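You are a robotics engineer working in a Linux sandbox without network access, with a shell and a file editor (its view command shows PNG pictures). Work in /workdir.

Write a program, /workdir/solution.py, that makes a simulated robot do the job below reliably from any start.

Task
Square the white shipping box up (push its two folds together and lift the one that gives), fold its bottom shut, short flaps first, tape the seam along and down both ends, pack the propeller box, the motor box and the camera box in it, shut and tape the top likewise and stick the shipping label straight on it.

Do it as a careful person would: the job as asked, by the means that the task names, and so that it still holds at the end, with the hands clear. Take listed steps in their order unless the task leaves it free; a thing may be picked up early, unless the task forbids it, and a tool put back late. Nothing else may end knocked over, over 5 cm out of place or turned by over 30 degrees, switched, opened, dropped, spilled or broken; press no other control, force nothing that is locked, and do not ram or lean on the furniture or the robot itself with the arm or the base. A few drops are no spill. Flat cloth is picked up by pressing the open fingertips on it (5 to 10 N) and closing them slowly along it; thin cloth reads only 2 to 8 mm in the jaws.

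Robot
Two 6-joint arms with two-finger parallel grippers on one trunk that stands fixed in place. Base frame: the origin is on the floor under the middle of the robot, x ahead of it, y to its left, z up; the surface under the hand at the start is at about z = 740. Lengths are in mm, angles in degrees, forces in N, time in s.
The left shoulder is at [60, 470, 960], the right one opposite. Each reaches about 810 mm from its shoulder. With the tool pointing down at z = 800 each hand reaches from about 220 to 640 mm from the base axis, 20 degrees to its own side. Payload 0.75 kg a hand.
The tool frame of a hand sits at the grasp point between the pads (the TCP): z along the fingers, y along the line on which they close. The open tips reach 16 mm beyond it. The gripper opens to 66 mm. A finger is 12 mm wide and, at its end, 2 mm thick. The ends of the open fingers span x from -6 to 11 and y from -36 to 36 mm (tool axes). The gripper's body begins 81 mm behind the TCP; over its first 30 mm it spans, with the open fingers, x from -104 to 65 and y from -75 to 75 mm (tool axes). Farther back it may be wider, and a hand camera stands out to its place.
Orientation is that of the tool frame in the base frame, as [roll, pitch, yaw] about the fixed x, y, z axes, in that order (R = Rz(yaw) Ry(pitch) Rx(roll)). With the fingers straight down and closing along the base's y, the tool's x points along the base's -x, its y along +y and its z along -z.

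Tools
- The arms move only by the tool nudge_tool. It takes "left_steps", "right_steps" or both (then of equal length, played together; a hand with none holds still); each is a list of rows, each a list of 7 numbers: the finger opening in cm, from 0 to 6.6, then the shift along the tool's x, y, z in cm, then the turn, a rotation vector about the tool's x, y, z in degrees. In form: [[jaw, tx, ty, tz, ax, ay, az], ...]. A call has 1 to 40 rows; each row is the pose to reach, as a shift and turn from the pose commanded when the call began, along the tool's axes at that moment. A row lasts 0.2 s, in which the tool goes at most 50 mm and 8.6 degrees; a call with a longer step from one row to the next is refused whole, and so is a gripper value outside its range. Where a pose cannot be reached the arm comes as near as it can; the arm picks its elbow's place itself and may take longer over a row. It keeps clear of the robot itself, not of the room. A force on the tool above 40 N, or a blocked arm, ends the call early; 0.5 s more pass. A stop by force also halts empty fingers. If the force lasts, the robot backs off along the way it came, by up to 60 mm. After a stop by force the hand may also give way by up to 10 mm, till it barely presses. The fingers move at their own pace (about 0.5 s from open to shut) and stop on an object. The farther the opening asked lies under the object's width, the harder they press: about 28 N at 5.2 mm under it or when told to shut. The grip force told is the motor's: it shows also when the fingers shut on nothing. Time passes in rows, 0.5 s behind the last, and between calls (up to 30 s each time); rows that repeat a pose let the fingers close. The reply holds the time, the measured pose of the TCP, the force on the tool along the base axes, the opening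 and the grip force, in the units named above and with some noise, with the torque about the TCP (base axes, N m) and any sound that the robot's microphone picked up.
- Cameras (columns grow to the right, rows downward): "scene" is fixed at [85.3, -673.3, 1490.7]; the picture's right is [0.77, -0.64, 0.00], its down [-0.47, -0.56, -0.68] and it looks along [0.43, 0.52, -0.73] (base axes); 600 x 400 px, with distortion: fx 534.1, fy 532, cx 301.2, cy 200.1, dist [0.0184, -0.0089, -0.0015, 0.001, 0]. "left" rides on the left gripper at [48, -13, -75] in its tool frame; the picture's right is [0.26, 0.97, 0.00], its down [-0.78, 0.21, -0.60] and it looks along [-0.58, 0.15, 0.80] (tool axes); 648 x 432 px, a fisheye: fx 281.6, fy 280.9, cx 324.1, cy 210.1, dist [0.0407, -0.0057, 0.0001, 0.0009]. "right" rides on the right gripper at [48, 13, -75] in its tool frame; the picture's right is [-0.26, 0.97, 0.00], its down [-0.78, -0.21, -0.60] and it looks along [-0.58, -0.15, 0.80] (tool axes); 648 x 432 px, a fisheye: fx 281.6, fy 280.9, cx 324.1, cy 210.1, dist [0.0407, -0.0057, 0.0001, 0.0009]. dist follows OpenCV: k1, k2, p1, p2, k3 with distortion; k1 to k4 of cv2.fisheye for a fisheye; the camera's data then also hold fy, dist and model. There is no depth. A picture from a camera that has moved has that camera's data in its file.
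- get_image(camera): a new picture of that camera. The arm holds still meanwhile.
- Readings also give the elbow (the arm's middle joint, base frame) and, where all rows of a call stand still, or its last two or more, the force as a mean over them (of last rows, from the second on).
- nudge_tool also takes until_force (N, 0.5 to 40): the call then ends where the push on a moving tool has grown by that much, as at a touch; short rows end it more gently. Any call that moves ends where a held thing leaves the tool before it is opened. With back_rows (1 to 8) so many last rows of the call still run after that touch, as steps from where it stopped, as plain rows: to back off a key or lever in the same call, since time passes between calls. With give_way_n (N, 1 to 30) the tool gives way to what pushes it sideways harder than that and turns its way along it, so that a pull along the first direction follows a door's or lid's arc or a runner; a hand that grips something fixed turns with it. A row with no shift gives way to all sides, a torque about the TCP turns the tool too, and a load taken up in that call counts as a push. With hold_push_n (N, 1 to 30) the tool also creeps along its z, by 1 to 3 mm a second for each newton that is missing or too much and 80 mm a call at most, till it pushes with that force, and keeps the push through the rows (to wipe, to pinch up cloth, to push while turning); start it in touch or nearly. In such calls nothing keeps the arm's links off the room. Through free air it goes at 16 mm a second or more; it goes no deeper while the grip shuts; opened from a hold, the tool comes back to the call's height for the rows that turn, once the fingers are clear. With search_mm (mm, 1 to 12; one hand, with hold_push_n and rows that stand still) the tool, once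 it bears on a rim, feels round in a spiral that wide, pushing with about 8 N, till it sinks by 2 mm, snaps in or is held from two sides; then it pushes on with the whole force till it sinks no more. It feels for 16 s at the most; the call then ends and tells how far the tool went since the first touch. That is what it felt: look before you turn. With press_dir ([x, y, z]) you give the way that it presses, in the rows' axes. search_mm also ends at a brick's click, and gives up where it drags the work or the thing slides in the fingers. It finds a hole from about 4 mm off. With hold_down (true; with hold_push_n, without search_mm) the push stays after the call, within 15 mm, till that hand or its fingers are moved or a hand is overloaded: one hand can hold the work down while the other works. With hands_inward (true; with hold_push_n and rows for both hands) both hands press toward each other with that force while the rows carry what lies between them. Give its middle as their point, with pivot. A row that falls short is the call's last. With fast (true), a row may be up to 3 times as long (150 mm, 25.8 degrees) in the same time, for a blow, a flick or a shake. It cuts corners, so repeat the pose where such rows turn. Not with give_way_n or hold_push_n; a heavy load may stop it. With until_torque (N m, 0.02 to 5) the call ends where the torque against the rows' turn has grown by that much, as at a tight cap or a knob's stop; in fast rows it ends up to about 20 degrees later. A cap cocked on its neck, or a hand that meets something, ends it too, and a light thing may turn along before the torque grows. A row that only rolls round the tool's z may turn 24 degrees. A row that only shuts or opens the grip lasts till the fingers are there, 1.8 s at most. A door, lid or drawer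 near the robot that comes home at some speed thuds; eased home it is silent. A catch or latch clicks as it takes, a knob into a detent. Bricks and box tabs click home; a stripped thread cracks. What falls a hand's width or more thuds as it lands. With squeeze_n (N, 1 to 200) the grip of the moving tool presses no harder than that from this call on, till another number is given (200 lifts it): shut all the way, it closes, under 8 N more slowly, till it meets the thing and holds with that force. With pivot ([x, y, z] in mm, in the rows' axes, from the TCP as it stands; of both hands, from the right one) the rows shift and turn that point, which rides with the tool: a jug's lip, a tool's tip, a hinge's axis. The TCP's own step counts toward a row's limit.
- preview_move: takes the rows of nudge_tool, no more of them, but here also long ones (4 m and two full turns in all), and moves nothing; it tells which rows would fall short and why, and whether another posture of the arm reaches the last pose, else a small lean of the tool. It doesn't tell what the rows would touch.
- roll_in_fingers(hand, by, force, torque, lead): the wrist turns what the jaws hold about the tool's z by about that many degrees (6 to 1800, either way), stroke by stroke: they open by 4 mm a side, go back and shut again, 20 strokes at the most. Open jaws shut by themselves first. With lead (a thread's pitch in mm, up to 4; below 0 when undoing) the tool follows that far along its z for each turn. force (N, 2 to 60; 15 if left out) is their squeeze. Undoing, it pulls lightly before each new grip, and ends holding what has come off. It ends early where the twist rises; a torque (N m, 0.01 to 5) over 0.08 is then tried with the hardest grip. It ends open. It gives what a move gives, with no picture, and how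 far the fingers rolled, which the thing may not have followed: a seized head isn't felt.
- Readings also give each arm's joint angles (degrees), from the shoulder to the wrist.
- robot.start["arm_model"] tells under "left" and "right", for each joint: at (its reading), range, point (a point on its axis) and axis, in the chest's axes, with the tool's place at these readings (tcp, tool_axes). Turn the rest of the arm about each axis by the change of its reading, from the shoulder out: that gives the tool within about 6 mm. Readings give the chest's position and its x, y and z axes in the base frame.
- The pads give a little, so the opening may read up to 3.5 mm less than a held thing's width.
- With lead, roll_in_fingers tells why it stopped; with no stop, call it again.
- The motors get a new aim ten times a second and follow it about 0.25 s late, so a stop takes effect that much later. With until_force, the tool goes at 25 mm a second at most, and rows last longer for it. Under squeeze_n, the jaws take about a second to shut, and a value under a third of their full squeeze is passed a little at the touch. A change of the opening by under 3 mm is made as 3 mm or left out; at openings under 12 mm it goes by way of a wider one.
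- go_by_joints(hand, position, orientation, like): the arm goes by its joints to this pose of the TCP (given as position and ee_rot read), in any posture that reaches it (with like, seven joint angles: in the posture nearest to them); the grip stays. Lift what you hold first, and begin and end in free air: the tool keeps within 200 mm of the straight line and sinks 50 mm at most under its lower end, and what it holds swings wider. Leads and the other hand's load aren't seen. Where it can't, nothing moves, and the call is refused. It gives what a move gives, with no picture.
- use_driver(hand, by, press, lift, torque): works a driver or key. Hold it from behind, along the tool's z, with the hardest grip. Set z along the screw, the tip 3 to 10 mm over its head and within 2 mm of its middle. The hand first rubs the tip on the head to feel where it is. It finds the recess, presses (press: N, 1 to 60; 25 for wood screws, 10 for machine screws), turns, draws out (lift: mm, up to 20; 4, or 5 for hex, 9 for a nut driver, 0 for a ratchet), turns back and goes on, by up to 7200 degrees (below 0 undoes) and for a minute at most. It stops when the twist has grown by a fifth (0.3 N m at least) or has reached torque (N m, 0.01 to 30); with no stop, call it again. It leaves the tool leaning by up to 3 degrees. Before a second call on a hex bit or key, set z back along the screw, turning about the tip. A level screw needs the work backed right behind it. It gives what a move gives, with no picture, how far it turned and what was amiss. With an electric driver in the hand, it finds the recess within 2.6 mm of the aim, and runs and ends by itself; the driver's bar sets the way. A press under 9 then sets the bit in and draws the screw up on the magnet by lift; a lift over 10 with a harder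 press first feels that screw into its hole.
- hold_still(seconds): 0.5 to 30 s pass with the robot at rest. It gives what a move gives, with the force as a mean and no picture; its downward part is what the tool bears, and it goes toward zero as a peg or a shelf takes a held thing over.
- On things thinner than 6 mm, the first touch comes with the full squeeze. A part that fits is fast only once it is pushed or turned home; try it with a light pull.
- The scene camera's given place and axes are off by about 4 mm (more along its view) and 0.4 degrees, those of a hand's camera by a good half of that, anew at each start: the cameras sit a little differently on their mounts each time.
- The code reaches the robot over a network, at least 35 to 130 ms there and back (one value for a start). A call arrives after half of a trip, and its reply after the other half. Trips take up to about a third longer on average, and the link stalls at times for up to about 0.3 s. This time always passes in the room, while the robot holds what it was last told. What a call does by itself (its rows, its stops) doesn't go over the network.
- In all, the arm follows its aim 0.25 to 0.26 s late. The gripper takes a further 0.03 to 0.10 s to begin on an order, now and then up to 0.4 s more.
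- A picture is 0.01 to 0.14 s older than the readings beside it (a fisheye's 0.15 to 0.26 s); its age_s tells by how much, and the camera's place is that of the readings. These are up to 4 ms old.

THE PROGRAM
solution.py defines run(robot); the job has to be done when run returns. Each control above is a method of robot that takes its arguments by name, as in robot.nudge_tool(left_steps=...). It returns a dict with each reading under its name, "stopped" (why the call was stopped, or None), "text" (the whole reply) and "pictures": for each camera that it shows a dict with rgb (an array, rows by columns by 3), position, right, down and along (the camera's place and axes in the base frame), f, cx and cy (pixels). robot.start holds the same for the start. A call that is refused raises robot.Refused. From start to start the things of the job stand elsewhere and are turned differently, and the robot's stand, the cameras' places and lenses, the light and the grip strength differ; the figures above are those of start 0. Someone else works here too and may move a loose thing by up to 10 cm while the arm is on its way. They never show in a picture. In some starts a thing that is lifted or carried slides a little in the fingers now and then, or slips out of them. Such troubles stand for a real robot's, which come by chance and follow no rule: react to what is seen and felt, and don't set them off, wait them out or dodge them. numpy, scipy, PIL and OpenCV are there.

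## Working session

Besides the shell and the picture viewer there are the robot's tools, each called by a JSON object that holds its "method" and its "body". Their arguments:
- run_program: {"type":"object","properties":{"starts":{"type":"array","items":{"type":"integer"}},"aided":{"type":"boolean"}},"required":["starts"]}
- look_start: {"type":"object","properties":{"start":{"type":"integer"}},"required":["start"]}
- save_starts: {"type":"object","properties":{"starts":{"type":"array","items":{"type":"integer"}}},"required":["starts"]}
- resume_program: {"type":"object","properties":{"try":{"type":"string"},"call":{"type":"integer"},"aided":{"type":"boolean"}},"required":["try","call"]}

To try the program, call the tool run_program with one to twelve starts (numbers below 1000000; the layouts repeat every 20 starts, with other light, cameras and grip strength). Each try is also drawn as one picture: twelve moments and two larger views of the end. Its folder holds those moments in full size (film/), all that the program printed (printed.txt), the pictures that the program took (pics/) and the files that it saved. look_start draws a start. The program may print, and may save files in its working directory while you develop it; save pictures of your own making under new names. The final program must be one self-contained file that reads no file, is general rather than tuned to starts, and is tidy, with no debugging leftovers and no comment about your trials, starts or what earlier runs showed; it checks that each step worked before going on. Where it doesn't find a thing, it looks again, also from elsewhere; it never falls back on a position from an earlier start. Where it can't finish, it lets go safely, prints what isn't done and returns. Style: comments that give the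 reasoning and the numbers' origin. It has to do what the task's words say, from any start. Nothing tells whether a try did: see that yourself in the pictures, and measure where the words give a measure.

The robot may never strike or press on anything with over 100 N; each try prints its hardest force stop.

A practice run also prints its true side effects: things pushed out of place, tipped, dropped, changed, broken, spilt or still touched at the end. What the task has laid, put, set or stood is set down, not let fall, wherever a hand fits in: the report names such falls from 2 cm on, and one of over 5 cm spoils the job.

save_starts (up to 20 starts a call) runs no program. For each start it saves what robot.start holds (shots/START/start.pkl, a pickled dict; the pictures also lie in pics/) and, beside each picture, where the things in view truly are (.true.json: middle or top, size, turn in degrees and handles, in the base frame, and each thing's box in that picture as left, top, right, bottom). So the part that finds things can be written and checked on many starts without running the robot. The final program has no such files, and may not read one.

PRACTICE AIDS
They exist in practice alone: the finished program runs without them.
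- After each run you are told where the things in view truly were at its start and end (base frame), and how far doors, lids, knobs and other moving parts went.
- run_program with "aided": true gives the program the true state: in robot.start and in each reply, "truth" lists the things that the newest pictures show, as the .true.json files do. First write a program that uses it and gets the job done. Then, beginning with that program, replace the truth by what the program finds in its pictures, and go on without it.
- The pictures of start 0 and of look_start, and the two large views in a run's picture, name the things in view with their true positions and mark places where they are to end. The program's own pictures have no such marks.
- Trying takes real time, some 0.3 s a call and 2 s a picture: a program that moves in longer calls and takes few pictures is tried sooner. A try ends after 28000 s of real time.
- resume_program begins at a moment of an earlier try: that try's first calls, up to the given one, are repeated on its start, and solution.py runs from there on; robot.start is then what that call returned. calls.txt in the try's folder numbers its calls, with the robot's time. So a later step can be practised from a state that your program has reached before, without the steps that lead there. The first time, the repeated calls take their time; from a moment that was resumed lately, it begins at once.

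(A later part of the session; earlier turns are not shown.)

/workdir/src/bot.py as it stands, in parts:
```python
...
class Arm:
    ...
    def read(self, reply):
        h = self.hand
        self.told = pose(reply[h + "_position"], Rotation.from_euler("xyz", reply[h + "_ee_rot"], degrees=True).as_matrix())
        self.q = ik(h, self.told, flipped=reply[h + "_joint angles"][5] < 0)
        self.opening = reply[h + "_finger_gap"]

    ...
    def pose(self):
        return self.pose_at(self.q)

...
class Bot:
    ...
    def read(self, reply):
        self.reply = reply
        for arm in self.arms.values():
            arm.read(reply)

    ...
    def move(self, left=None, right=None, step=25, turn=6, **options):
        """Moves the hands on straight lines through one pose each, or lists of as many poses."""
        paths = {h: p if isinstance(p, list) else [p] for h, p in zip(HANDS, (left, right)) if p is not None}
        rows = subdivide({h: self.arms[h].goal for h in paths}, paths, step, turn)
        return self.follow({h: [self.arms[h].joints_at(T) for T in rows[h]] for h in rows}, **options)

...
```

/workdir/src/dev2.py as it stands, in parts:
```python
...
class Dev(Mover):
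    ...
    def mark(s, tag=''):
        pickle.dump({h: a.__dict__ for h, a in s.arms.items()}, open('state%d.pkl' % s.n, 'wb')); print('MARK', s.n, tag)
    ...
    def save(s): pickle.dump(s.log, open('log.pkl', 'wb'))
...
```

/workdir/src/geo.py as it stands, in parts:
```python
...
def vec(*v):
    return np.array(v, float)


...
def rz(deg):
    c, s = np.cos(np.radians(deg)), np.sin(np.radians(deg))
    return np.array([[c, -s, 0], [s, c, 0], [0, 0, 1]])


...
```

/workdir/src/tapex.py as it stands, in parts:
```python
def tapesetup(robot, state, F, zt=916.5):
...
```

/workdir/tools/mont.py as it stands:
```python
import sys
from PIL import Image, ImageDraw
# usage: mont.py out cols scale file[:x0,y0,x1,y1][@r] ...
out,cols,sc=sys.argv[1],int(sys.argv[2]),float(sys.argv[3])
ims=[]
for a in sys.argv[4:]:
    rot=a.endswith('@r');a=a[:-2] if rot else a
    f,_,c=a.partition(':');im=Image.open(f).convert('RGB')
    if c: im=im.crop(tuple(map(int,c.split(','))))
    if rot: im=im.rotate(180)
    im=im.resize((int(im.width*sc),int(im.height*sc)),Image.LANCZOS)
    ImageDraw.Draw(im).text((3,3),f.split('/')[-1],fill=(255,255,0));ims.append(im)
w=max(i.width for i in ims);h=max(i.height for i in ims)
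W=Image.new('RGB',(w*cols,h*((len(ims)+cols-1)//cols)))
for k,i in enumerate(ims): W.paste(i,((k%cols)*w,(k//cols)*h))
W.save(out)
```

```bash
cd /workdir && cat src/plan.py src/dev2.py src/acts0.py src/tapex.py src/e27.py
```

```text
class GiveUp(Exception):
    """A step cannot be done."""


def block(centre, yaw, size):
    return pose(centre, rz(yaw)), np.asarray(size, float) / 2


def leaflet_blocks(foot):
    """The leaflet's roof shape (193 deep, 420 wide, 265 high) as a stack of ever thinner slabs."""
    return [(foot @ pose([0, 0, 265 * (k + 0.5) / 6]), vec(96.5 * (1 - k / 6), 210, 265 / 12)) for k in range(6)]


def hand_balls(opening):
    """Balls (x, y, z, radius; tool axes) that cover rail, motor, camera, its bracket, wrist and fingers."""
    balls = [(0, y, -89, 24) for y in range(-56, 57, 28)]
    balls += [(-13, 0, -122, 35), (55, 13, -82, 18), (55, -13, -82, 18), (-50, 0, -120, 25),
              (-97, -22, -118, 30), (-97, 22, -118, 30), (-5, 0, -165, 38), (0, 0, -205, 38)]
    for side in (1, -1):
        y = side * opening / 2
        balls += [(3, y + side * 2, 11, 5), (2, y + side * 5, -2, 9), (1, y + side * 9, -22, 16), (0, y + side * 13, -48, 25)]
    return np.array(balls, float)


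def ball_gaps(balls, blocks):
    """Distance of each ball from the nearest block."""
    if not blocks:
        return np.full(len(balls), np.inf)
    frames, halves = np.array([b[0] for b in blocks]), np.array([b[1] for b in blocks])
    local = np.einsum("kji,knj->kni", frames[:, :3, :3], balls[None, :, :3] - frames[:, None, :3, 3])
    out = np.abs(local) - halves[:, None]
    distance = np.linalg.norm(np.maximum(out, 0), axis=2) + np.minimum(out.max(axis=2), 0)
    return distance.min(axis=0) - balls[:, 3]


class Mover(Bot):
    """Adds free travel that keeps clear of the room and of the other arm."""

    def __init__(self, robot):
        super().__init__(robot)
        # Table, the robot's own plate, the mast on it and the two arm bases.
        self.things = {"room": [block([500, 0, TABLE - 500], 0, [3000, 3000, 1000]), block([-115, 0, 783], 0, [600, 1400, 100]),
                                block([-150, 0, 1300], 0, [150, 200, 1000])]}
        self.held = {h: np.zeros((0, 4)) for h in HANDS}
        self.chance = np.random.default_rng(0)

    def balls(self, hand, q):
        arm = self.arms[hand]
        T, points, _ = chain(hand, q + arm.zero)
        local = np.vstack([hand_balls(max(arm.opening, arm.jaw)), self.held[hand]])
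        along = np.linspace(0, 1, 7)[:, None]
        links = np.vstack([points[1] + along[2:] * (points[2] - points[1]), points[2] + along[1:] * (points[3] - points[2])])
        balls = np.vstack([np.column_stack([apply(T, local[:, :3]), local[:, 3]]), np.column_stack([links, np.full(len(links), 36)])])
        balls[:, :3] += arm.base
        return balls

    def clearance(self, hand, q, other=None, without=()):
        """Least distance of an arm from the things, from its own base and from the other arm (at `other`, if given)."""
        if (q < Q_MIN).any() or (q > Q_MAX).any():
            return -99.0
        mate = HANDS[hand == "left"]
        balls, theirs = self.balls(hand, q), self.balls(mate, self.arms[mate].q if other is None else other)
        blocks = [b for name, group in self.things.items() if name not in without for b in group]
        apart = np.linalg.norm(balls[:, None, :3] - theirs[None, :, :3], axis=2) - balls[:, 3:] - theirs[:, 3]
        base = ball_gaps(balls[:-11], [block(SHOULDER[hand] - 50 * Z, 0, [150, 150, 200])])
        return min(ball_gaps(balls, blocks).min(), apart.min() - 12, base.min())

    def route(self, hand, goal, margin=22.0, without=()):
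        """Joint-space waypoints to `goal`; near its ends a route need be no clearer than the ends are."""
        start = self.arms[hand].q
        ends = [(q, self.clearance(hand, np.clip(q, Q_MIN, Q_MAX), without=without)) for q in (start, goal)]
        weights = vec(1, 1, 0.8, 0.35, 0.4, 0.25)

        def free(a, b):
            n = int(np.abs((b - a) * weights).sum() / 2.0) + 1
            for k in sorted(range(1, n + 1), key=lambda k: (k * 0.618) % 1):
                q = a + (b - a) * k / n
                need = min([margin] + [room - 1.5 + 1.2 * np.abs((q - end) * weights).sum() for end, room in ends])
                if self.clearance(hand, np.clip(q, Q_MIN, Q_MAX), without=without) < need:
                    return False
            return True

        if free(start, goal):
            return [start, goal]
        # Two trees grow toward each other from both ends (RRT-Connect), then the path is cut short.
        low = np.maximum(np.minimum(start, goal) - vec(30, 45, 45, 40, 40, 25), Q_MIN)
        high = np.minimum(np.maximum(start, goal) + vec(30, 15, 45, 40, 40, 25), Q_MAX)
        trees = [[(start, None)], [(goal, None)]]
        for count in range(1500):
            grow, meet = trees[count % 2], trees[1 - count % 2]
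            sample = self.chance.uniform(low, high)
            near = min(grow, key=lambda node: np.abs((node[0] - sample) * weights).sum())
            reach = self.chance.uniform(4, 40) / np.abs((near[0] - sample) * weights).sum()
            new = (near[0] + min(reach, 1) * (sample - near[0]), near)
            if not free(near[0], new[0]):
                continue
            grow.append(new)
            mate = min(meet, key=lambda node: np.abs((node[0] - new[0]) * weights).sum())
            if free(new[0], mate[0]):
                halves = [[], []]
                for node, half in zip((new, mate), halves):
                    while node:
                        half.append(node[0])
                        node = node[1]
                path = halves[count % 2][::-1] + halves[1 - count % 2]
                for _ in range(30):
                    if len(path) > 2:
                        i, j = sorted(self.chance.choice(len(path) - 1, 2, replace=False))
                        a, b = (path[k] + self.chance.uniform() * (path[k + 1] - path[k]) for k in (i, j))
                        if free(a, b):
                            path = path[:i + 1] + [a, b] + path[j + 1:]
                return path
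        raise GiveUp(f"no free way for the {hand} arm")

    def travel(self, hand, T, step=35, turn=7, without=(), **options):
        arm = self.arms[hand]
        goal = arm.joints_at(T)
        if gap(arm.pose_at(goal), T)[0] > 1 or (goal < Q_MIN).any() or (goal > Q_MAX).any():
            raise GiveUp(f"the {hand} arm cannot reach {T[:3, 3].round()} {goal.round()}")
        path = self.route(hand, goal, without=without)
        fine = [a + (b - a) * s for a, b in zip(path, path[1:]) for s in np.linspace(0, 1, int(np.abs(b - a).max()) + 2)[1:]]
        rows, last = [], fk(hand, arm.q)
        for q, after in zip(fine, fine[1:]):
            far, turned = gap(last, fk(hand, after))
            if far > step or turned > turn or np.abs(after - (rows[-1] if rows else arm.q)).max() > 9:
                rows.append(q)
                last = fk(hand, q)
        return self.follow({hand: rows + [goal]}, **options)


import pickle
_out = open('out.txt', 'w')
_print = print
def print(*a):
    _print(*a, file=_out, flush=True)
np.set_printoptions(precision=1, suppress=True, linewidth=200)
KNOWN={10: {'left': [1.66,-0.51,0.55,-5.38,-1.62,-1.7, -3.3,3.7,-0.3], 'right': [0.15,-0.3,0.6,-0.6,0.73,1.5, 5.2,0.9,0]}}
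class Count:
    def __init__(s, r): s.r = r; s.start = r.start; s.n = 0; s.Refused = r.Refused
    def __getattr__(s, k):
        f = getattr(s.r, k)
        def g(**kw):
            s.n += 1; r = f(**kw)
            extra = [l for l in r.get('text', '').split('\n') if l and not l.startswith(('t:', 'left_', 'right_', 'chest', 'left joints', 'right joints', 'stopped in')) and 'stops so far' not in l] if k != 'get_image' else []
            if r.get('stopped') or extra: print('call', s.n, 'STOP', (r.get('stopped') or '')[:110], [e[:140] for e in extra])
            return r
        return g
class Dev(Mover):
    def __init__(s, robot, cal=KNOWN[10], state=None):
        super().__init__(Count(robot)); s.log = []; s.truth = {}; s.things.update(leaflet=leaflet_blocks(pose([774, -245, 740], rz(0))), feeder=[block([541, 85, 778], 0, [130, 125, 76])], gun=[block([419, -566, 769], 10, [307, 125, 58])])
        for h, a in s.arms.items():
            a.zero, a.base = np.array(cal[h][:6]), np.array(cal[h][6:9])
        if state is None: s.take_over(*HANDS)
        else:
            for h, d in pickle.load(open('/workdir/runs/%s/state%d.pkl' % state, 'rb')).items(): s.arms[h].__dict__.update(d)
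            s.robot.n = state[1]
    @property
    def n(s): return s.robot.n
    def mark(s, tag=''):
        pickle.dump({h: a.__dict__ for h, a in s.arms.items()}, open('state%d.pkl' % s.n, 'wb')); print('MARK', s.n, tag)
    def follow(s, rows, **kw):
        for h, R in rows.items():
            a = s.arms[h]; q0 = a.q
            for q in R:
                if (q < Q_MIN-3).any() or (q > Q_MAX+2).any() or np.abs(q-q0).max() > 30: print('WARN', s.n, h, q0.round(), q.round(), a.pose_at(q)[:3, 3].round()); break
                q0 = q
        return super().follow(rows, **kw)
    def look(s, c='scene'):
        r = s.robot.get_image(camera=c); p = r['pictures'][c]; T = told_pose(p)
        if c != 'scene': T = s.arms[c].pose @ inv(s.arms[c].told) @ T
        s.truth = {x['name'].replace('white shipping ', ''): x for x in r.get('truth') or []}
        s.log.append(dict(n=s.n, cam=c, pic={k: v for k, v in p.items() if k != 'rgb'}, truth=s.truth, camT=T, q={h: a.q for h, a in s.arms.items()}, true={h: a.pose for h, a in s.arms.items()}))
        p['T'] = T; return p
    def save(s): pickle.dump(s.log, open('log.pkl', 'wb'))
    def say(s, h, tag=''):
        r = s.reply; a = s.arms[h]; T = a.pose
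        print(s.n, tag, h[0], 'p', T[:3, 3], 'err', T[:3, 3]-a.goal[:3, 3], logr(T[:3,:3]@a.goal[:3,:3].T), 'F', np.round(r.get(h+'_mean force', r[h+'_force'])), 'gap', a.opening)
    def box(s, tag='', cam='scene'):
        s.look(cam); t = s.truth; b = t.get('box', {})
        print(s.n, tag, 'BOX', b.get('centre'), b.get('yaw'), 'tilt', b.get('tilt'), 'in', t.get('box inside',{}).get('top'), ' '.join(''.join(w[0] for w in k.split()[1:3]).upper()+'=%.0f'%v['now'] for k, v in sorted(t.items()) if 'now' in v))
MOUNT = {'left': pose([48, -13, -75], axes_zx([-0.58, 0.15, 0.80], [0.26, 0.97, 0])),
         'right': pose([48, 13, -75], axes_zx([-0.58, -0.15, 0.80], [-0.26, 0.97, 0]))}
def down(p, yaw=0, tilt=0): return pose(p, rz(yaw) @ ry(180 - tilt))
def tool(p, z, x): return pose(p, axes_zx(z, x))
def lean(az, t): return rz(az) @ vec(np.sin(np.radians(t)), 0, -np.cos(np.radians(t)))
def tipx(p, z, x, xo=3.5, yo=0):
    R = axes_zx(z, x); return pose(np.asarray(p, float) - R @ [xo, yo, 16], R)
def view(h, eye, tgt, dn=-Z, off=-14):
    eye = np.array(eye, float); z = unit(np.array(tgt, float) - eye)
    return pose(eye, axes_zx(z, np.cross(dn, z)) @ rot(X, off)) @ inv(MOUNT[h])
def pickplace(b, h, x, to, yaw2):
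    b.arms[h].jaw = 66
    for dz in (130, 50):
        yaw = wrap(x['yaw'], 180 if x['name'] != 'motor box' else 90)
        if yaw < -80 and h == 'left': yaw += 180
        P = down(np.array(x['centre'])+[0,0,4], yaw); Q = down([*to, P[2,3]], yaw2)
        b.move(**{h: shifted(P,[0,0,dz])}); b.look(h); x = b.truth.get(x['name'], x)
    b.move(**{h: P}, step=10); b.grip(**{h: 0}); b.say(h)
    b.move(**{h: [shifted(P,[0,0,90]), shifted(Q,[0,0,90]), shifted(Q,[0,0,15])]}); b.move(**{h: Q}, step=5); b.grip(**{h: 66}); b.move(**{h: shifted(Q,[0,0,120])})
def ang(b):
    t = b.truth; return next((t[k]['now'] for k in ('box left wall', 'box right wall') if k in t), None)
def gunpose(p, az, phi):
    """roller centre at p, travel azimuth az, the surface below at angle phi in the gun"""
    t = rz(az) @ X
    return pose(p, np.column_stack([-Z, -t, np.cross(Z, t)]) @ rz(-phi))
GR = pose([-176, 34.5, -9], axes_zx(-Z, -X))   # tool in roller frame
def standing(b, cam='scene'):
    """centre, yaw of the long walls (direction B->A), corner angle of the box standing upside down"""
    b.look(cam); t = b.truth; th = ang(b)
    print(b.n, {k[4:]: v['centre'] for k, v in t.items() if k.endswith('wall') or k == 'box'}, t.get('box', {}).get('yaw'), t.get('box', {}).get('tilt'))
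    return t
def state(b, cam='scene'):
    """box frame (origin on the table; y along the long walls toward the left wall) and corner angle, from the truth"""
    b.look(cam); t = b.truth; th = ang(b); W = {k[4:] or 'front wall': np.array(v['centre'], float) for k, v in t.items() if k.endswith('wall') or k == 'box'}
    return W, th
def frame(b, cam='scene'):
    W, th = state(b, cam); t = b.truth
    if 'box' in t: R = rz(t['box']['yaw']+90); c = W['front wall'] + R @ (75*rz(th) @ -Y + 1.75*X + 3*Y)
    else: R = rz(np.degrees(np.arctan2(*(W['left wall']-W['right wall'])[[1, 0]]))-90); c = (W['left wall']+W['right wall'])/2
    print(b.n, 'frame', c, round(np.degrees(np.arctan2(R[1,0], R[0,0])), 1), th)
    return pose([c[0], c[1], 0], R), th
def rollerframe(g): return pose(g['centre'], rz(g['yaw'])) @ pose([137, -51, 0])
GUN_BALLS = np.array([[*apply(inv(GR), p), r] for p, r in [((-102+28*np.cos(a), 58+28*np.sin(a), 0), 36) for a in np.arange(0, 6.2, 1.05)] + [((0, 0, 12), 18), ((0, 0, -12), 18), ((-25, 15, 0), 32), ((-60, 20, 0), 30), ((-270, 34, 0), 20), ((-240, 34, 0), 20), ((-210, 34, 0), 20), ((-140, 34, 0), 20)]])
def holdgun(b): b.right.load = (0.45, apply(inv(GR), [-105, 45, 0])); b.held['right'] = GUN_BALLS; b.things.pop('gun', None)
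def gunrep(b, tag, cam='scene'):
    b.box(tag, cam); g = b.truth.get('blue tape gun'); I = inv(b.right.pose)
    if g: print('   gun', g['centre'], g['yaw'], g.get('tilt'), 'in tool', apply(I, g['centre']), 'nominal', apply(inv(GR), [-137, 51, 0]), 'handle', apply(I, g['handles'][0]))
    for k, v in b.truth.items():
        if 'tape' in k and 'gun' not in k: print(v)
def grasp(x, z, tau, flip=True):
    """tool in the roller frame; TCP at truth-frame (x, z), fingers leaning toward the head by tau"""
    return pose([x-137, 34.0, z], axes_zx(lean(0, tau), X if flip else -X))
def inhand(b, H0, cam='scene', tag=''):
    """tool in the roller frame, from the truth's centre and handle"""
    b.look(cam); g = b.truth['blue tape gun']; I = inv(b.right.pose); c, hd = apply(I, g['centre']), apply(I, g['handles'][0])
    R0 = H0[:3, :3].T; n0 = R0 @ unit([93.4, 17.3, 0]); n = unit(c-hd); w = np.cross(n0, n); R = rotv(np.degrees(w*np.arcsin(np.linalg.norm(w))/max(np.linalg.norm(w), 1e-9))) @ R0
    T = pose(c, R) @ pose([137, -51, 0]); D = H0 @ T; print(b.n, tag, 'roller off', D[:3, 3], 'turn', logr(D[:3, :3]), 'tcp', apply(inv(pose(c, R)), [0, 0, 0]), 'gap', b.right.opening, b.reply['right_grip_force'])
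    return inv(T)
def holdgun(b, H): 
    b.right.load = (0.45, apply(inv(H), [-115, 48, 0])); B = GUN_BALLS.copy(); B[:, :3] = apply(inv(H) @ GR, B[:, :3]); b.held['right'] = B; b.things.pop('gun', None)
DRY = False
def both(f, *a): return dict(left=f(1, *a), right=f(-1, *a))
def boxblocks(b, F, top): b.things['box'] = [(F @ pose([0, 0, (top+740)/2]), vec(80, 115, (top-740)/2))]
def crease_short(b, F, zt, gap_=31):
    def P(s, h, z): return F @ tipx([20, s*(110-h+33), zt-4+z], lean(0, 12), -X)
    def arc(s, A, r=52): return [P(s, r*np.sin(np.radians(a))-np.interp(a, [0, 60, 90], [20, 8, 6]), r*np.cos(np.radians(a))+3.5*np.sin(np.radians(a))) for a in A]
    b.left.jaw = b.right.jaw = 66
    for h, s in zip(HANDS, (1, -1)): b.travel(h, P(s, -32, 100))
    b.move(**both(P, -32, 55)); b.move(**both(arc, np.arange(0, 91, 7.5)))
    h = 33+gap_/2-3.5; b.move(**both(P, h, -38), step=8); b.grip(gap_, gap_); b.box('pinch'); b.grip(66, 66); b.move(**both(P, h, 100), step=15); b.box('rest')
def fold_long(b, F, zt, a0=0):
    def S(s, a, r=60, out=0):   # s=+1: left hand on the +x flap
        a_ = np.radians(a); off = np.interp(a, [0, 60, 90], [8, 6, 3.5]) + out
        p = vec(s*(75 - r*np.sin(a_) + off*np.cos(a_)), 0, zt + r*np.cos(a_) + off*np.sin(a_))
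        az = 215 if s > 0 else 35
        return F @ tipx(p, lean(az, np.interp(a, [0, 90], [42, 52])), -rz(az) @ X, 0)
    def Fo(s, a): return F[:3, :3] @ (np.interp(a, [0, 30, 90], [0, 7, 9]) * vec(-s*np.cos(np.radians(a)), 0, -np.sin(np.radians(a))))
    b.left.jaw = b.right.jaw = 0
    for h, s in zip(HANDS, (1, -1)): b.travel(h, S(s, 0, 66, out=22))
    b.move(**both(S, 0, 60, 3))
    for top in (20, 55, 92):
        A = np.linspace(a0, top, 7); b.move(left=[S(1, a) for a in A], right=[S(-1, a) for a in A], push={'left': Fo(1, top), 'right': Fo(-1, top)}); b.box(top); a0 = top
        print('clear', b.clearance('left', b.left.q, None, ['box']))
    A = np.arange(90, 19, -10); b.move(left=[S(1, a) for a in A], right=[S(-1, a) for a in A]); b.box('rest')
def hold_flaps(b, F, zt):
    K = lambda z: F @ tipx([0, 85, zt+z], lean(-90, 38), Y, -2)
    b.left.jaw = 62; b.travel('left', K(85)); b.move(left=K(62)); b.settle('left'); b.move(left=K(25), step=8, push={'left': -14*Z}); b.box('half')
    b.left.jaw = 40; b.move(left=K(3.5), step=5, push={'left': -20*Z}); b.box('held'); b.say('left')
def fetch_gun(b, H):
    b.right.jaw = 38; b.travel('right', down([400, -570, 930], 5)); b.look('right'); P = rollerframe(b.truth['blue tape gun']) @ H
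    b.travel('right', shifted(P, [0, 0, 70])); b.settle('right'); b.move(right=P, step=10, keep_trim=True); b.settle('right'); b.grip(right=0)
    holdgun(b, H); b.move(right=shifted(P, [0, 0, 100]), step=12); inhand(b, H, 'right')
def tapesetup(robot, state, F, zt=916.5):
    b = Dev(robot, state=state); H0 = grasp(-44, 4, 35); holdgun(b, H0); b.right.tip = inv(H0)[:3, 3]; boxblocks(b, F, zt+4.5)
    def G(y, z, pitch, x=0): return F @ gunpose([x, y, zt+z], 90, -pitch) @ H0
    def rep(tag):
        b.look(); t = b.truth; N = inv(F) @ b.right.pose @ inv(H0); s = ''
        if 'blue tape gun' in t:
            global print; keep = print; print = lambda *a: None; Hn = inhand(b, H0); print = keep; T = inv(F) @ b.right.pose @ inv(Hn)
            s = 'roller %s turn %s' % (T[:3, 3]-[0, 0, zt], logr((H0 @ inv(Hn))[:3, :3]))
        print(b.n, tag, 'grip', N[:3, 3]-[0, 0, zt], s, 'box', t.get('box inside', {}).get('top'), t.get('box inside', {}).get('yaw'), [round(t[k]['now']) for k in t if 'bottom' in k])
    return b, G, rep
def run(robot):
    F = pose([332.8, -70.5, 0], rz(48)); R = F[:3, :3]; zt = 916.5
    b, G, rep = tapesetup(robot, ('040_start10', 185), F)
    b.move(right=G(-135, -55, -15), step=5); b.settle('right')
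    b.move(right=[G(-128, -55, -15)]*3, push={'right': R @ (4*Y)}, keep_trim=True); rep('press')
    b.move(right=G(-128, -5, -5), step=6, push={'right': R @ vec(0, 4, 3)}, keep_trim=True); rep('up')
    for a in (30, 60, 90):
        n = vec(0, -np.cos(np.radians(a)), np.sin(np.radians(a))); p = vec(0, -109, -0.5) + 19*n
        b.move(right=G(p[1], p[2], -5+a/2.5), step=4, turn=3, push={'right': R @ (-4*n + 3*np.cross(n, X))}, wait=0); rep('corner %d' % a)
    b.move(right=G(-50, 16, 35), step=6, push={'right': R @ vec(0, 3, -4)}); rep('top'); b.mark('top')
    b.move(left=shifted(b.left.goal, [0, 0, 25]), step=8); b.left.jaw = 30
    K2 = lambda z: F @ tipx([62, -10, zt+z], lean(180, 48), X, -2)
    b.travel('left', K2(40)); b.move(left=K2(3.5), step=8, push={'left': -14*Z})
    b.move(right=G(100, 15, 50), step=8, turn=4, push={'right': R @ vec(0, 3, -4)}); rep('end of top'); b.mark('end')
    b.move(right=G(165, 15, 55), step=6, push={'right': R @ vec(0, 3, 0)}); rep('beyond')
    b.move(right=G(155, -35, 70), step=6, push={'right': R @ vec(0, 2, -2)}); rep('lower')
    b.move(right=G(135, -55, 80), step=6, push={'right': R @ vec(0, 0, -3)}); rep('near wall'); b.mark('near')
    b.move(right=[G(125, -55, 80)]*3, step=6, push={'right': R @ vec(0, -4, -2)}); rep('wall')
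    for p in (65, 50, 35):
        b.move(right=G(130, -55, p), step=6, turn=2.5, push={'right': R @ vec(0, 0, -2)}); rep('cut %d' % p)
    b.move(right=G(170, -40, 35), step=8); rep('away'); b.save()
```

```bash
cd /workdir
cat src/e26.py; cut -c1-220 runs/041_start10/out.txt; echo; cut -c1-220 runs/042_start10/out.txt; cat tools/pr.sh tools/crop.sh tools/last.sh
```

```text
def run(robot):
    b = Dev(robot, state=('040_start10', 185)); H0 = H = grasp(-44, 4, 35); holdgun(b, H); b.right.tip = inv(H)[:3, 3]; zt = 916.5
    F = pose([332.8, -70.5, 0], rz(48)); R = F[:3, :3]; boxblocks(b, F, 921)
    def G(y, z, pitch): return F @ gunpose([0, y, zt+z], 90, -pitch) @ H
    def rep(tag):
        Hn = inhand(b, H0, 'scene', tag); T = inv(F) @ b.right.pose @ inv(Hn); t = b.truth
        print('     roller', T[:3, 3]-[0, 0, zt], 'nominal grip', (inv(F) @ b.right.pose @ inv(H0))[:3, 3]-[0, 0, zt], 'box', t.get('box', {}).get('centre'), t.get('box', {}).get('yaw'), [round(t[k]['now']) for k in t if 'bottom' in k], [k for k in t if 'tape' in k and 'gun' not in k])
    b.move(right=G(-130, -55, -20), step=5); b.settle('right'); rep('near')
    b.move(right=[G(-124, -55, -20)]*3, push={'right': R @ (5*Y)}, keep_trim=True); rep('press')
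    b.move(right=G(-124, -5, -20), step=6, push={'right': R @ vec(0, 5, 2)}, keep_trim=True); rep('up')
    for a in (30, 60, 90):
        n = vec(0, -np.cos(np.radians(a)), np.sin(np.radians(a))); p = vec(0, -108.5, -1.5) + 16*n
        b.move(right=G(p[1], p[2], -20+a/6), step=4, push={'right': R @ (-5*n + 2*np.cross(n, X))}, keep_trim=True, wait=0)
    rep('corner')
    b.move(right=G(0, 14.5, 5), step=10, push={'right': R @ vec(0, 2, -5)}); rep('middle'); b.look('left'); b.mark('middle')
    print('clear', b.clearance('left', b.left.q, None, ['box']))
    b.move(left=shifted(b.left.goal, [0, 0, 25]), step=8); rep('left off'); b.look('left'); b.left.jaw = 30
    K2 = lambda z: F @ tipx([62, -10, zt+z], lean(180, 48), X, -2)
    b.travel('left', K2(40)); b.move(left=K2(3.5), step=8, push={'left': -14*Z}); rep('left side'); b.mark('side')
    b.move(right=G(105, 14.5, 55), step=10, turn=4, push={'right': R @ vec(0, 2, -5)}); rep('end of top'); b.look('left')
    print('clear', b.clearance('left', b.left.q, None, ['box']))
    for a in (60, 30, 0):
        n = vec(0, np.cos(np.radians(a)), np.sin(np.radians(a))); p = vec(0, 108.5, -1.5) + 16*n
        b.move(right=G(p[1], p[2], 62), step=4, push={'right': R @ (-5*n + 2*np.cross(n, X))}, wait=0)
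    rep('corner')
    b.move(right=G(124, -55, 62), step=6, push={'right': R @ vec(0, -5, -2)}); rep('down'); b.mark('down')
    for p in (50, 40, 30, 20):
        out = max(0, 26*np.cos(np.radians(117-(90-p)))-11.5)
        b.move(right=G(124+out, -55, p), step=6, turn=2.5, push={'right': R @ vec(0, -5, -2)}); rep('cut %d' % p)
    b.move(right=G(190, -55, 20), step=8); rep('away'); b.mark('away'); b.save()
189 near roller off [-0.8 -1.4 -3. ] turn [-0.2  0.8 -0.5] tcp [-43.6 -17.3   4.4] gap 21.6 32.5
     roller [   3.5 -129.7  -53.3] nominal grip [   0.5 -130.7  -54.6] box [282.0, -128.0, 866.0] -42.0 [90, 90, 90, 90] []
191 press roller off [ 0.   1.9 -4.1] turn [-0.2  1.3  0.7] tcp [-43.8 -16.7   4.3] gap 21.6 31.8
     roller [   4.  -130.2  -54.1] nominal grip [  -0.2 -128.4  -53.5] box [282.0, -128.0, 866.0] -42.0 [90, 90, 90, 90] []
call 192 STOP  ['heard: rip, rip']
193 up roller off [ 0.6  3.6 -5.6] turn [-0.3  1.8  1.1] tcp [-44.2 -17.1   4.2] gap 22.0 32.1
     roller [   5.8 -129.9   -6.9] nominal grip [   0.2 -126.8   -5.2] box [282.0, -128.0, 866.0] -42.0 [90, 90, 90, 90] []
call 195 STOP  ['heard: rip']
197 corner roller off [ 1.1  5.3 -4.4] turn [-0.3  1.4  1.6] tcp [-44.3 -17.2   4. ] gap 22.0 32.0
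     roller [   3.  -123.5   11.3] nominal grip [  -1.4 -118.3   12.7] box [282.0, -128.0, 866.0] -42.0 [90, 90, 90, 90] []
call 198 STOP  ['heard: snap']
199 middle roller off [-1.3 -2.9 18.8] turn [ 1.3 -6.8 -0.9] tcp [-43.8 -16.9   5.8] gap 21.6 32.4
     roller [-17.1   5.7  19.4] nominal grip [ 1.7  2.7 18.5] box [282.0, -128.0, 866.0] -42.0 [90, 90, 90, 90] []
MARK 200 middle
clear 38.57020868100204
202 left off roller off [-0.9 -1.4 19.9] turn [ 1.3 -7.1 -0.4] tcp [-44.  -16.9   5.9] gap 21.6 31.9
     roller [-17.9   4.8  19.2] nominal grip [ 2.   3.3 18.6] box [283.0, -127.0, 866.0] -42.0 [90, 90, 90, 90] []
206 left side roller off [-0.9 -1.2 19.4] turn [ 1.3 -7.  -0.4] tcp [-43.9 -17.1   6. ] gap 21.6 32.5
     roller [-17.1   5.5  19.2] nominal grip [ 2.3  4.1 18.5] box [283.0, -127.0, 866.0] -42.0 [90, 90, 90, 90] []
MARK 206 side
208 end of top roller off [-0.4  6.2 20.5] turn [ 1.3 -7.1  2.2] tcp [-43.  -16.2   5.2] gap 22.0 32.5
     roller [-22.8 102.6  15.6] nominal grip [ -2.3 105.9  10.2] box [283.0, -127.0, 866.0] -42.0 [90, 90, 90, 90] []
clear 78.4595510364198
213 corner roller off [-0.2  7.2 19.6] turn [ 1.3 -6.9  2.5] tcp [-43.1 -16.3   5.3] gap 22.0 32.0
     roller [-16.9 116.5  15.2] nominal grip [  2.7 119.6   8.7] box [283.0, -127.0, 866.0] -42.0 [90, 90, 90, 90] []
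215 down roller off [-1.2 36.  29. ] turn [  1.9 -10.2  12.2] tcp [-40.8 -14.9   6.6] gap 25.2 32.1
     roller [-20.1 109.2  10.1] nominal grip [  8.2 123.9 -23.4] box [290.0, -136.0, 866.0] -42.0 [90, 90, 90, 90] []
MARK 215 down
217 cut 50 roller off [-1.6 40.7 32.1] turn [  2.1 -11.4  13.7] tcp [-41.  -15.    7.1] gap 25.6 32.1
     roller [-23.  103.9  11.6] nominal grip [  8.5 129.5 -20.7] box [292.0, -140.0, 866.0] -41.0 [90, 90, 90, 90] []
219 cut 40 roller off [-22.  -15.5  72. ] turn [  4.9 -26.6  -4.3] tcp [-39.5 -17.    7.6] gap 22.3 31.9
     roller [-70.6 145.  -48.7] nominal grip [  0.9 117.6 -55.5] box [305.0, -152.0, 866.0] -38.0 [90, 90, 90, 90] []
221 cut 30 roller off [-15.6  -8.2  60.6] turn [  4.1 -22.2  -2.2] tcp [-39.5 -17.1   7.8] gap 22.0 31.8
     roller [-60.  133.6 -49.5] nominal grip [  0.2 117.4 -59.2] box [305.0, -152.0, 866.0] -38.0 [90, 90, 90, 90] []
223 cut 20 roller off [-14.7  -7.2  60.8] turn [  4.1 -22.2  -2. ] tcp [-40.2 -17.7   8. ] gap 22.0 31.5
     roller [-58.9 131.9 -48.2] nominal grip [  1.7 119.3 -59.7] box [305.0, -152.0, 866.0] -38.0 [90, 90, 90, 90] []
225 away roller off [-15.9  -9.6  60.8] turn [  4.1 -22.3  -2.5] tcp [-39.5 -16.8   7.9] gap 22.0 31.6
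     roller [-62.6 204.7 -46.8] nominal grip [ -1.9 189.9 -58.8] box [305.0, -152.0, 866.0] -38.0 [90, 90, 90, 90] []
MARK 225 away

190 press grip [   0.9 -130.4  -55.4] roller [   4.7 -131.2  -54.6] turn [-0.2  1.2  0.1] box [334.0, -71.0, 911.0] -42.0 [90, 90, 90, 90]
193 up grip [   1.5 -129.8   -3. ] roller [   5.6 -128.6   -1.6] turn [-0.2  1.3 -0.4] box [334.0, -71.0, 911.0] -42.0 [90, 90, 90, 90]
196 corner 30 grip [   1.6 -122.1   11.2] roller [   5.3 -122.9   11.4] turn [-0.2  1.1  0.2] box [334.0, -71.0, 911.0] -42.0 [90, 90, 90, 90]
call 197 STOP  ['heard: rip']
199 corner 60 grip [  -0.5 -117.6   14.4] roller [   1.5 -118.    14.3] turn [-0.1  0.5 -0. ] box [334.0, -71.0, 911.0] -42.0 [90, 90, 90, 90]
202 corner 90 grip [   0.  -103.6   16.8] roller [   2.6 -103.7   17.4] turn [-0.1  0.8 -0. ] box [334.0, -71.0, 911.0] -42.0 [90, 90, 90, 90]
call 203 STOP  ['heard: rip, rip']
205 top grip [ -2.8 -47.2  16.4] roller [  1.5 -48.1  17.3] turn [-0.2  1.3  0.3] box [334.0, -71.0, 911.0] -42.0 [90, 90, 90, 90]
MARK 205 top
call 209 STOP  ['heard: rip, rip, rip, rip']
211 end of top grip [ -1.4 102.8  16. ] roller [  1.3 101.9  17. ] turn [-0.2  0.8  0.4] box [335.0, -70.0, 911.0] -42.0 [90, 90, 90, 90]
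MARK 211 end
214 beyond grip [ -2.6 170.3  10.7] roller [ -1.  172.5   8.6] turn [-0.1  0.6 -0.8] box [335.0, -70.0, 911.0] -42.0 [90, 90, 90, 90]
217 lower grip [ -2.6 159.9 -41.3] roller [ -0.9 159.7 -43. ] turn [-0.1  0.6 -0.3] box [335.0, -70.0, 911.0] -42.0 [90, 90, 90, 90]
220 near wall grip [ -2.  136.2 -62.8] roller [ -0.1 136.3 -64.2] turn [-0.1  0.7 -0.5] box [335.0, -70.0, 911.0] -42.0 [90, 90, 90, 90]
MARK 220 near
223 wall grip [  0.2 126.5 -62.9] roller [  3.2 127.2 -66.5] turn [-0.2  1.1 -1. ] box [335.0, -70.0, 911.0] -42.0 [90, 90, 90, 90]
226 cut 65 grip [ -0.9 131.3 -61.5] roller [ -0.7 131.7 -63.1] turn [-0.   0.2 -0.6] box [335.0, -70.0, 911.0] -42.0 [90, 90, 90, 90]
229 cut 50 grip [ -1.5 131.6 -60.4] roller [  1.1 133.2 -62.5] turn [-0.1  0.8 -0.9] box [335.0, -70.0, 911.0] -42.0 [90, 90, 90, 90]
232 cut 35 grip [ -0.7 133.4 -59.9] roller [  2.9 135.3 -60.8] turn [-0.2  1.1 -0.8] box [335.0, -70.0, 911.0] -42.0 [90, 90, 90, 90]
call 233 STOP  ['heard: snap']
235 away grip [ -1.8 170.2 -42.9] roller [  0.3 172.2 -44.6] turn [-0.1  0.7 -0.8] box [335.0, -70.0, 911.0] -42.0 [90, 90, 90, 90]
#!/bin/bash
# latest run's print, compact
R=$(ls -d /workdir/runs/*_start* | tail -1); cut -c1-${1:-230} $R/out.txt
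#!/bin/bash
# crop.sh cam cols scale crop slice -> v/a.png from the latest run
R=$(ls -d /workdir/runs/*_start* | tail -1); python3 - <<P
import glob,os,subprocess
f=sorted(glob.glob('$R/pics/*_$1.png'),key=lambda f:int(os.path.basename(f).split('_')[0]))
subprocess.run(['python3','/workdir/tools/mont.py','/workdir/v/a.png','$2','$3']+[x+':$4' for x in ${5:-f}])
P
#!/bin/bash
# last.sh cols scale [python slice]  -> v/a.png of latest run's pictures
R=$(ls -d /workdir/runs/*_start* | tail -1); F=$(python3 -c "
import glob,os
f=sorted([x for x in glob.glob('$R/pics/*.png') if not os.path.basename(x).startswith('000')],key=lambda f:int(os.path.basename(f).split('_')[0]))
print(' '.join(${3:-f}))"); python3 /workdir/tools/mont.py /workdir/v/a.png $1 $2 $F
```

```bash
cd /workdir && cat > src/e28.py <<'E'
def run(robot):
    F = pose([332.8, -70.5, 0], rz(48)); R = F[:3, :3]; zt = 916.5
    b, G, rep = tapesetup(robot, ('042_start10', 211), F)
    b.move(right=G(113, 16.5, 60), step=4, turn=3, push={'right': R @ vec(0, 3, -4)}); rep('edge')
    for a in (30, 60, 90):
        n = vec(0, np.sin(np.radians(a)), np.cos(np.radians(a))); p = vec(0, 113, 1.5) + 15*n
        b.move(right=G(p[1], p[2], 60+a/9), step=4, turn=3, push={'right': R @ (-4*n + 3*np.cross(n, X))}, wait=0); rep('corner %d' % a)
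    for z in (-20, -40, -60):
        b.move(right=G(127, z, 70), step=5, push={'right': R @ vec(0, -4, -3)}); rep('down %d' % z)
    b.mark('down')
    for y in (145, 165, 185, 205, 225):
        b.move(right=G(y, -55, 70), step=5); rep('away %d' % y)
    b.move(right=[G(215, 50, 55), G(-90, 50, 30, -30)]); b.move(right=G(-90, 16, 30, -30), step=5, push={'right': R @ vec(0, 0, -4)}); rep('second')
    for y, p in ((-60, 20), (-30, 10), (0, 0), (30, -10), (60, -20), (90, -30)):
        b.move(right=G(y, 15.5, p, -30), step=5, turn=2, push={'right': R @ vec(0, 3, -4)}); rep('pitch %d' % p)
    b.move(right=G(90, 60, -20, -30), step=8); rep('up'); b.move(right=G(90, 120, 20, -30), step=8); rep('up'); b.save()
E
./b.sh src/geo.py src/bot.py src/plan.py src/dev2.py src/acts0.py src/tapex.py src/e28.py && python3 tools/dry.py runs/042_start10 | tail -8
```

```text
built 618
WARN 238 right [107.  68.  27. -78.  91.  20.] [107.  72.  19. -78.  92.  16.] [ 75. 156. 955.]
WARN 241 right [107.  72.  19. -78.  92.  16.] [107.  76.  11. -78.  93.  12.] [ 72. 157. 955.]
WARN 244 right [108.  76.  11. -78.  93.  13.] [108.  76.  11. -78.  94.  13.] [ 64. 154. 954.]
WARN 247 right [109.  76.  11. -78.  94.  13.] [109.  73.  11. -77.  94.  12.] [ 59. 152. 978.]

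right [ 44. -15.  11. -79.  23. -33.] [109.  76. 120.  58.  94.  39.]
```

```bash
cd /workdir && python3 - <<'E'
s=open('src/e28.py').read()
s=s.replace("""    for y in (145, 165, 185, 205, 225):
        b.move(right=G(y, -55, 70), step=5); rep('away %d' % y)
    b.move(right=[G(215, 50, 55), G(-90, 50, 30, -30)]);""","""    for y, z, p in ((142, -58, 60), (160, -55, 45), (180, -50, 35), (200, -45, 25), (220, -40, 20)):
        b.move(right=G(y, z, p), step=5); rep('away %d' % y)
    b.move(right=[G(200, 50, 30), G(-90, 50, 30, -30)]);""")
open('src/e28.py','w').write(s)
E
./b.sh src/geo.py src/bot.py src/plan.py src/dev2.py src/acts0.py src/tapex.py src/e28.py && python3 tools/dry.py runs/042_start10 | tail -8
```

```text
built 618

right [ 44. -15.  52. -79.  23. -33.] [104.  53. 120.  58.  86.  57.]
```

{"method": "resume_program", "body": {"try": "042_start10", "call": 211, "aided": true}}

```text
start 10: the program ran to its end; ended at 523 s after 64 calls; force stops 0; side effects: parcel back bottom is still touched; parcel gun is still touched; picture: runs/043_start10/film.png
truly, at the start (base frame, mm): white shipping box middle [383.0, -180.0, 742.0], turned -90.0 degrees; propeller box middle [393.0, 55.0, 755.0], turned -88.0 degrees; white shipping box inside top [338.0, -180.0, 818.0], turned -90.0 degrees; motor box middle [300.0, 5.0, 760.0], turned -86.0 degrees; camera box middle [284.0, 125.0, 757.0], turned -41.0 degrees; shipping label middle [515.0, 85.0, 815.0], turned -90.0 degrees; white shipping box back wall middle [383.0, -330.0, 751.0], turned to 178.0 degrees (shut 90.0, open 0.0); white shipping box back bottom flap middle [294.0, -330.0, 751.0], turned to 0.0 degrees (shut 90.0, open 0.0); white shipping box back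 top flap middle [472.0, -330.0, 751.0], turned to 0.0 degrees (shut 90.0, open 0.0); white shipping box left wall middle [383.0, -145.0, 748.0], turned to 2.0 degrees (shut 90.0, open 0.0); white shipping box front bottom flap middle [294.0, -180.0, 742.0], turned to 0.0 degrees (shut 90.0, open 0.0); white shipping box front top flap middle [472.0, -180.0, 742.0], turned to 0.0 degrees (shut 90.0, open 0.0); white shipping box left bottom flap middle [298.0, -145.0, 748.0], turned to 0.0 degrees (shut 90.0, open 0.0); white shipping box left top flap middle [468.0, -145.0, 748.0], turned to 0.0 degrees (shut 90.0, open 0.0); blue tape gun middle [419.0, -566.0, 769.0], turned 10.0 degrees; label feeder middle [541.0, 85.0, 777.0], turned -90.0 degrees
truly, at the end (base frame, mm): white shipping box middle [283.0, -127.0, 866.0], turned -42.0 degrees; propeller box middle [400.0, 288.0, 755.0], turned -90.0 degrees; white shipping box inside top [335.0, -70.0, 911.0], turned -42.0 degrees; motor box middle [270.0, 201.0, 760.0], turned -90.0 degrees; camera box middle [270.0, 289.0, 757.0], turned 0.0 degrees; shipping label middle [515.0, 85.0, 815.0], turned -90.0 degrees; white shipping box back bottom flap middle [364.0, -45.0, 917.0], turned to 90.1 degrees (shut 90.0, open 0.0); white shipping box back wall middle [389.0, -16.0, 866.0], turned to 91.8 degrees (shut 90.0, open 0.0); blue tape gun middle [245.0, -32.0, 1178.0], turned -41.0 degrees; white shipping box right bottom flap middle [392.0, -121.0, 913.0], turned to 89.8 degrees (shut 90.0, open 0.0); white shipping box left bottom flap middle [281.0, -23.0, 913.0], turned to 89.8 degrees (shut 90.0, open 0.0); white shipping box front bottom flap middle [309.0, -99.0, 917.0], turned to 90.0 degrees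 (shut 90.0, open 0.0); white shipping box left wall middle [253.0, 3.0, 866.0], turned to 88.2 degrees (shut 90.0, open 0.0); white shipping box back top flap middle [389.0, -17.0, 778.0], turned to 0.2 degrees (shut 90.0, open 0.0); white shipping box left top flap middle [253.0, 3.0, 782.0], turned to 0.0 degrees (shut 90.0, open 0.0); white shipping box front top flap middle [283.0, -127.0, 778.0], turned to 0.9 degrees (shut 90.0, open 0.0)
truly, parts that move: white shipping box back wall turns from 90 (shut) to 0 (open) degrees: 178 at the start, 91.7 to 178 on the way, 91.8 at the end; white shipping box back bottom flap turns from 90 (shut) to 0 (open) degrees: 0 at the start, 0 to 90.3 on the way, 90.1 at the end; white shipping box back top flap turns from 90 (shut) to 0 (open) degrees: 0 at the start, -0.8 to 0.4 on the way, 0.2 at the end; white shipping box left wall turns from 90 (shut) to 0 (open) degrees: 2 at the start, 2 to 88.3 on the way, 88.2 at the end; white shipping box front bottom flap turns from 90 (shut) to 0 (open) degrees: 0 at the start, 0 to 90.3 on the way, 90 at the end; white shipping box front top flap turns from 90 (shut) to 0 (open) degrees: 0 at the start, 0 to 2 on the way, 0.9 at the end; white shipping box left bottom flap turns from 90 (shut) to 0 (open) degrees: 0 at the start, 0 to 90.1 on the way, 89.8 at the end; white shipping box left top flap turns from 90 (shut) to 0 (open) degrees: 0 at the start, 0 to 0 on the way, 0 at the end
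```

```bash
cd /workdir && tools/pr.sh 170; tools/last.sh 2 1 "[f[7],f[12],f[-3],f[-1]]"
```

```text
call 212 STOP  ['heard: rip']
214 edge grip [ -3.9 120.9   9.2] roller [ -1.5 120.5   9.5] turn [-0.1  0.8  0.1] box [335.0, -70.0, 911.0] -42.0 [90, 90, 90, 90]
217 corner 30 grip [ -2.3 124.2   6.5] roller [ -0.5 124.2   6.7] turn [-0.1  0.6  0.1] box [335.0, -70.0, 911.0] -42.0 [90, 90, 90, 90]
220 corner 60 grip [ -3.5 126.7  -1.4] roller [ -1.4 126.4  -2.6] turn [-0.1  0.8 -0.3] box [335.0, -70.0, 911.0] -42.0 [90, 90, 90, 90]
223 corner 90 grip [ -1.6 126.3  -6.5] roller [  0.3 127.3  -9.1] turn [-0.1  0.6 -0.9] box [335.0, -70.0, 911.0] -42.0 [90, 90, 90, 90]
226 down -20 grip [  0.1 126.2 -26.5] roller [  2.6 127.3 -29.1] turn [-0.2  0.8 -0.9] box [335.0, -70.0, 911.0] -42.0 [90, 90, 90, 90]
229 down -40 grip [ -0.8 126.2 -46.1] roller [  2.7 127.3 -49.1] turn [-0.2  1.2 -0.9] box [335.0, -70.0, 911.0] -42.0 [90, 90, 90, 90]
232 down -60 grip [ -1.2 126.4 -66.4] roller [  0.9 127.3 -69.1] turn [-0.2  0.9 -0.9] box [335.0, -70.0, 911.0] -42.0 [90, 90, 90, 90]
MARK 232 down
235 away 142 grip [  0.1 144.1 -60.4] roller [  2.5 145.1 -62.5] turn [-0.2  1.  -0.8] box [335.0, -70.0, 911.0] -42.0 [90, 90, 90, 90]
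238 away 160 grip [  0.7 161.1 -57.3] roller [  3.1 163.1 -58.7] turn [-0.2  0.9 -0.8] box [335.0, -70.0, 911.0] -42.0 [90, 90, 90, 90]
call 239 STOP  ['heard: snap']
241 away 180 grip [ -0.7 183.5 -52.5] roller [  2.7 185.9 -54. ] turn [-0.2  1.  -1.1] box [335.0, -70.0, 911.0] -42.0 [90, 90, 90, 90]
244 away 200 grip [ -0.1 201.  -45.5] roller [  1.3 204.1 -46.4] turn [-0.1  0.5 -1. ] box [335.0, -70.0, 911.0] -42.0 [90, 90, 90, 90]
247 away 220 grip [ -1.5 219.8 -42.2] roller [  0.3 222.1 -42.7] turn [-0.1  0.5 -0.8] box [335.0, -70.0, 911.0] -42.0 [90, 90, 90, 90]
251 second grip [-28.  -91.3  18.6] roller [-25.7 -87.5  18. ] turn [-0.1  0.7 -1.3] box [335.0, -70.0, 911.0] -42.0 [90, 90, 90, 90]
254 pitch 20 grip [-28.9 -56.4  18.9] roller [-26.5 -54.7  18.4] turn [-0.1  0.6 -0.7] box [335.0, -70.0, 911.0] -42.0 [90, 90, 90, 90]
257 pitch 10 grip [-28.3 -24.5  18.8] roller [-24.5 -21.   18.9] turn [-0.2  1.1 -1.2] box [335.0, -70.0, 911.0] -42.0 [90, 90, 90, 90]
260 pitch 0 grip [-29.5   5.9  18.4] roller [-25.8   9.   19.3] turn [-0.2  1.  -1.1] box [335.0, -70.0, 911.0] -42.0 [90, 90, 90, 90]
263 pitch -10 grip [-29.7  37.1  17.9] roller [-27.4  39.4  18.3] turn [-0.2  0.8 -0.8] box [335.0, -70.0, 911.0] -42.0 [90, 90, 90, 90]
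266 pitch -20 grip [-29.4  65.4  16.8] roller [-28.   68.6  18.8] turn [-0.   0.2 -1.2] box [335.0, -70.0, 911.0] -42.0 [90, 90, 90, 90]
269 pitch -30 grip [-32.1  95.7  16.2] roller [-30.3  97.8  18.4] turn [-0.1  0.4 -1. ] box [335.0, -70.0, 911.0] -42.0 [90, 90, 90, 90]
272 up grip [-32.9  88.6  56.6] roller [-30.8  91.8  58.1] turn [-0.1  0.6 -1.2] box [335.0, -70.0, 911.0] -42.0 [90, 90, 90, 90]
275 up grip [-31.8  91.7 116.3] roller [-29.3  96.8 115.4] turn [-0.1  0.8 -1.5] box [335.0, -70.0, 911.0] -42.0 [90, 90, 90, 90]
```

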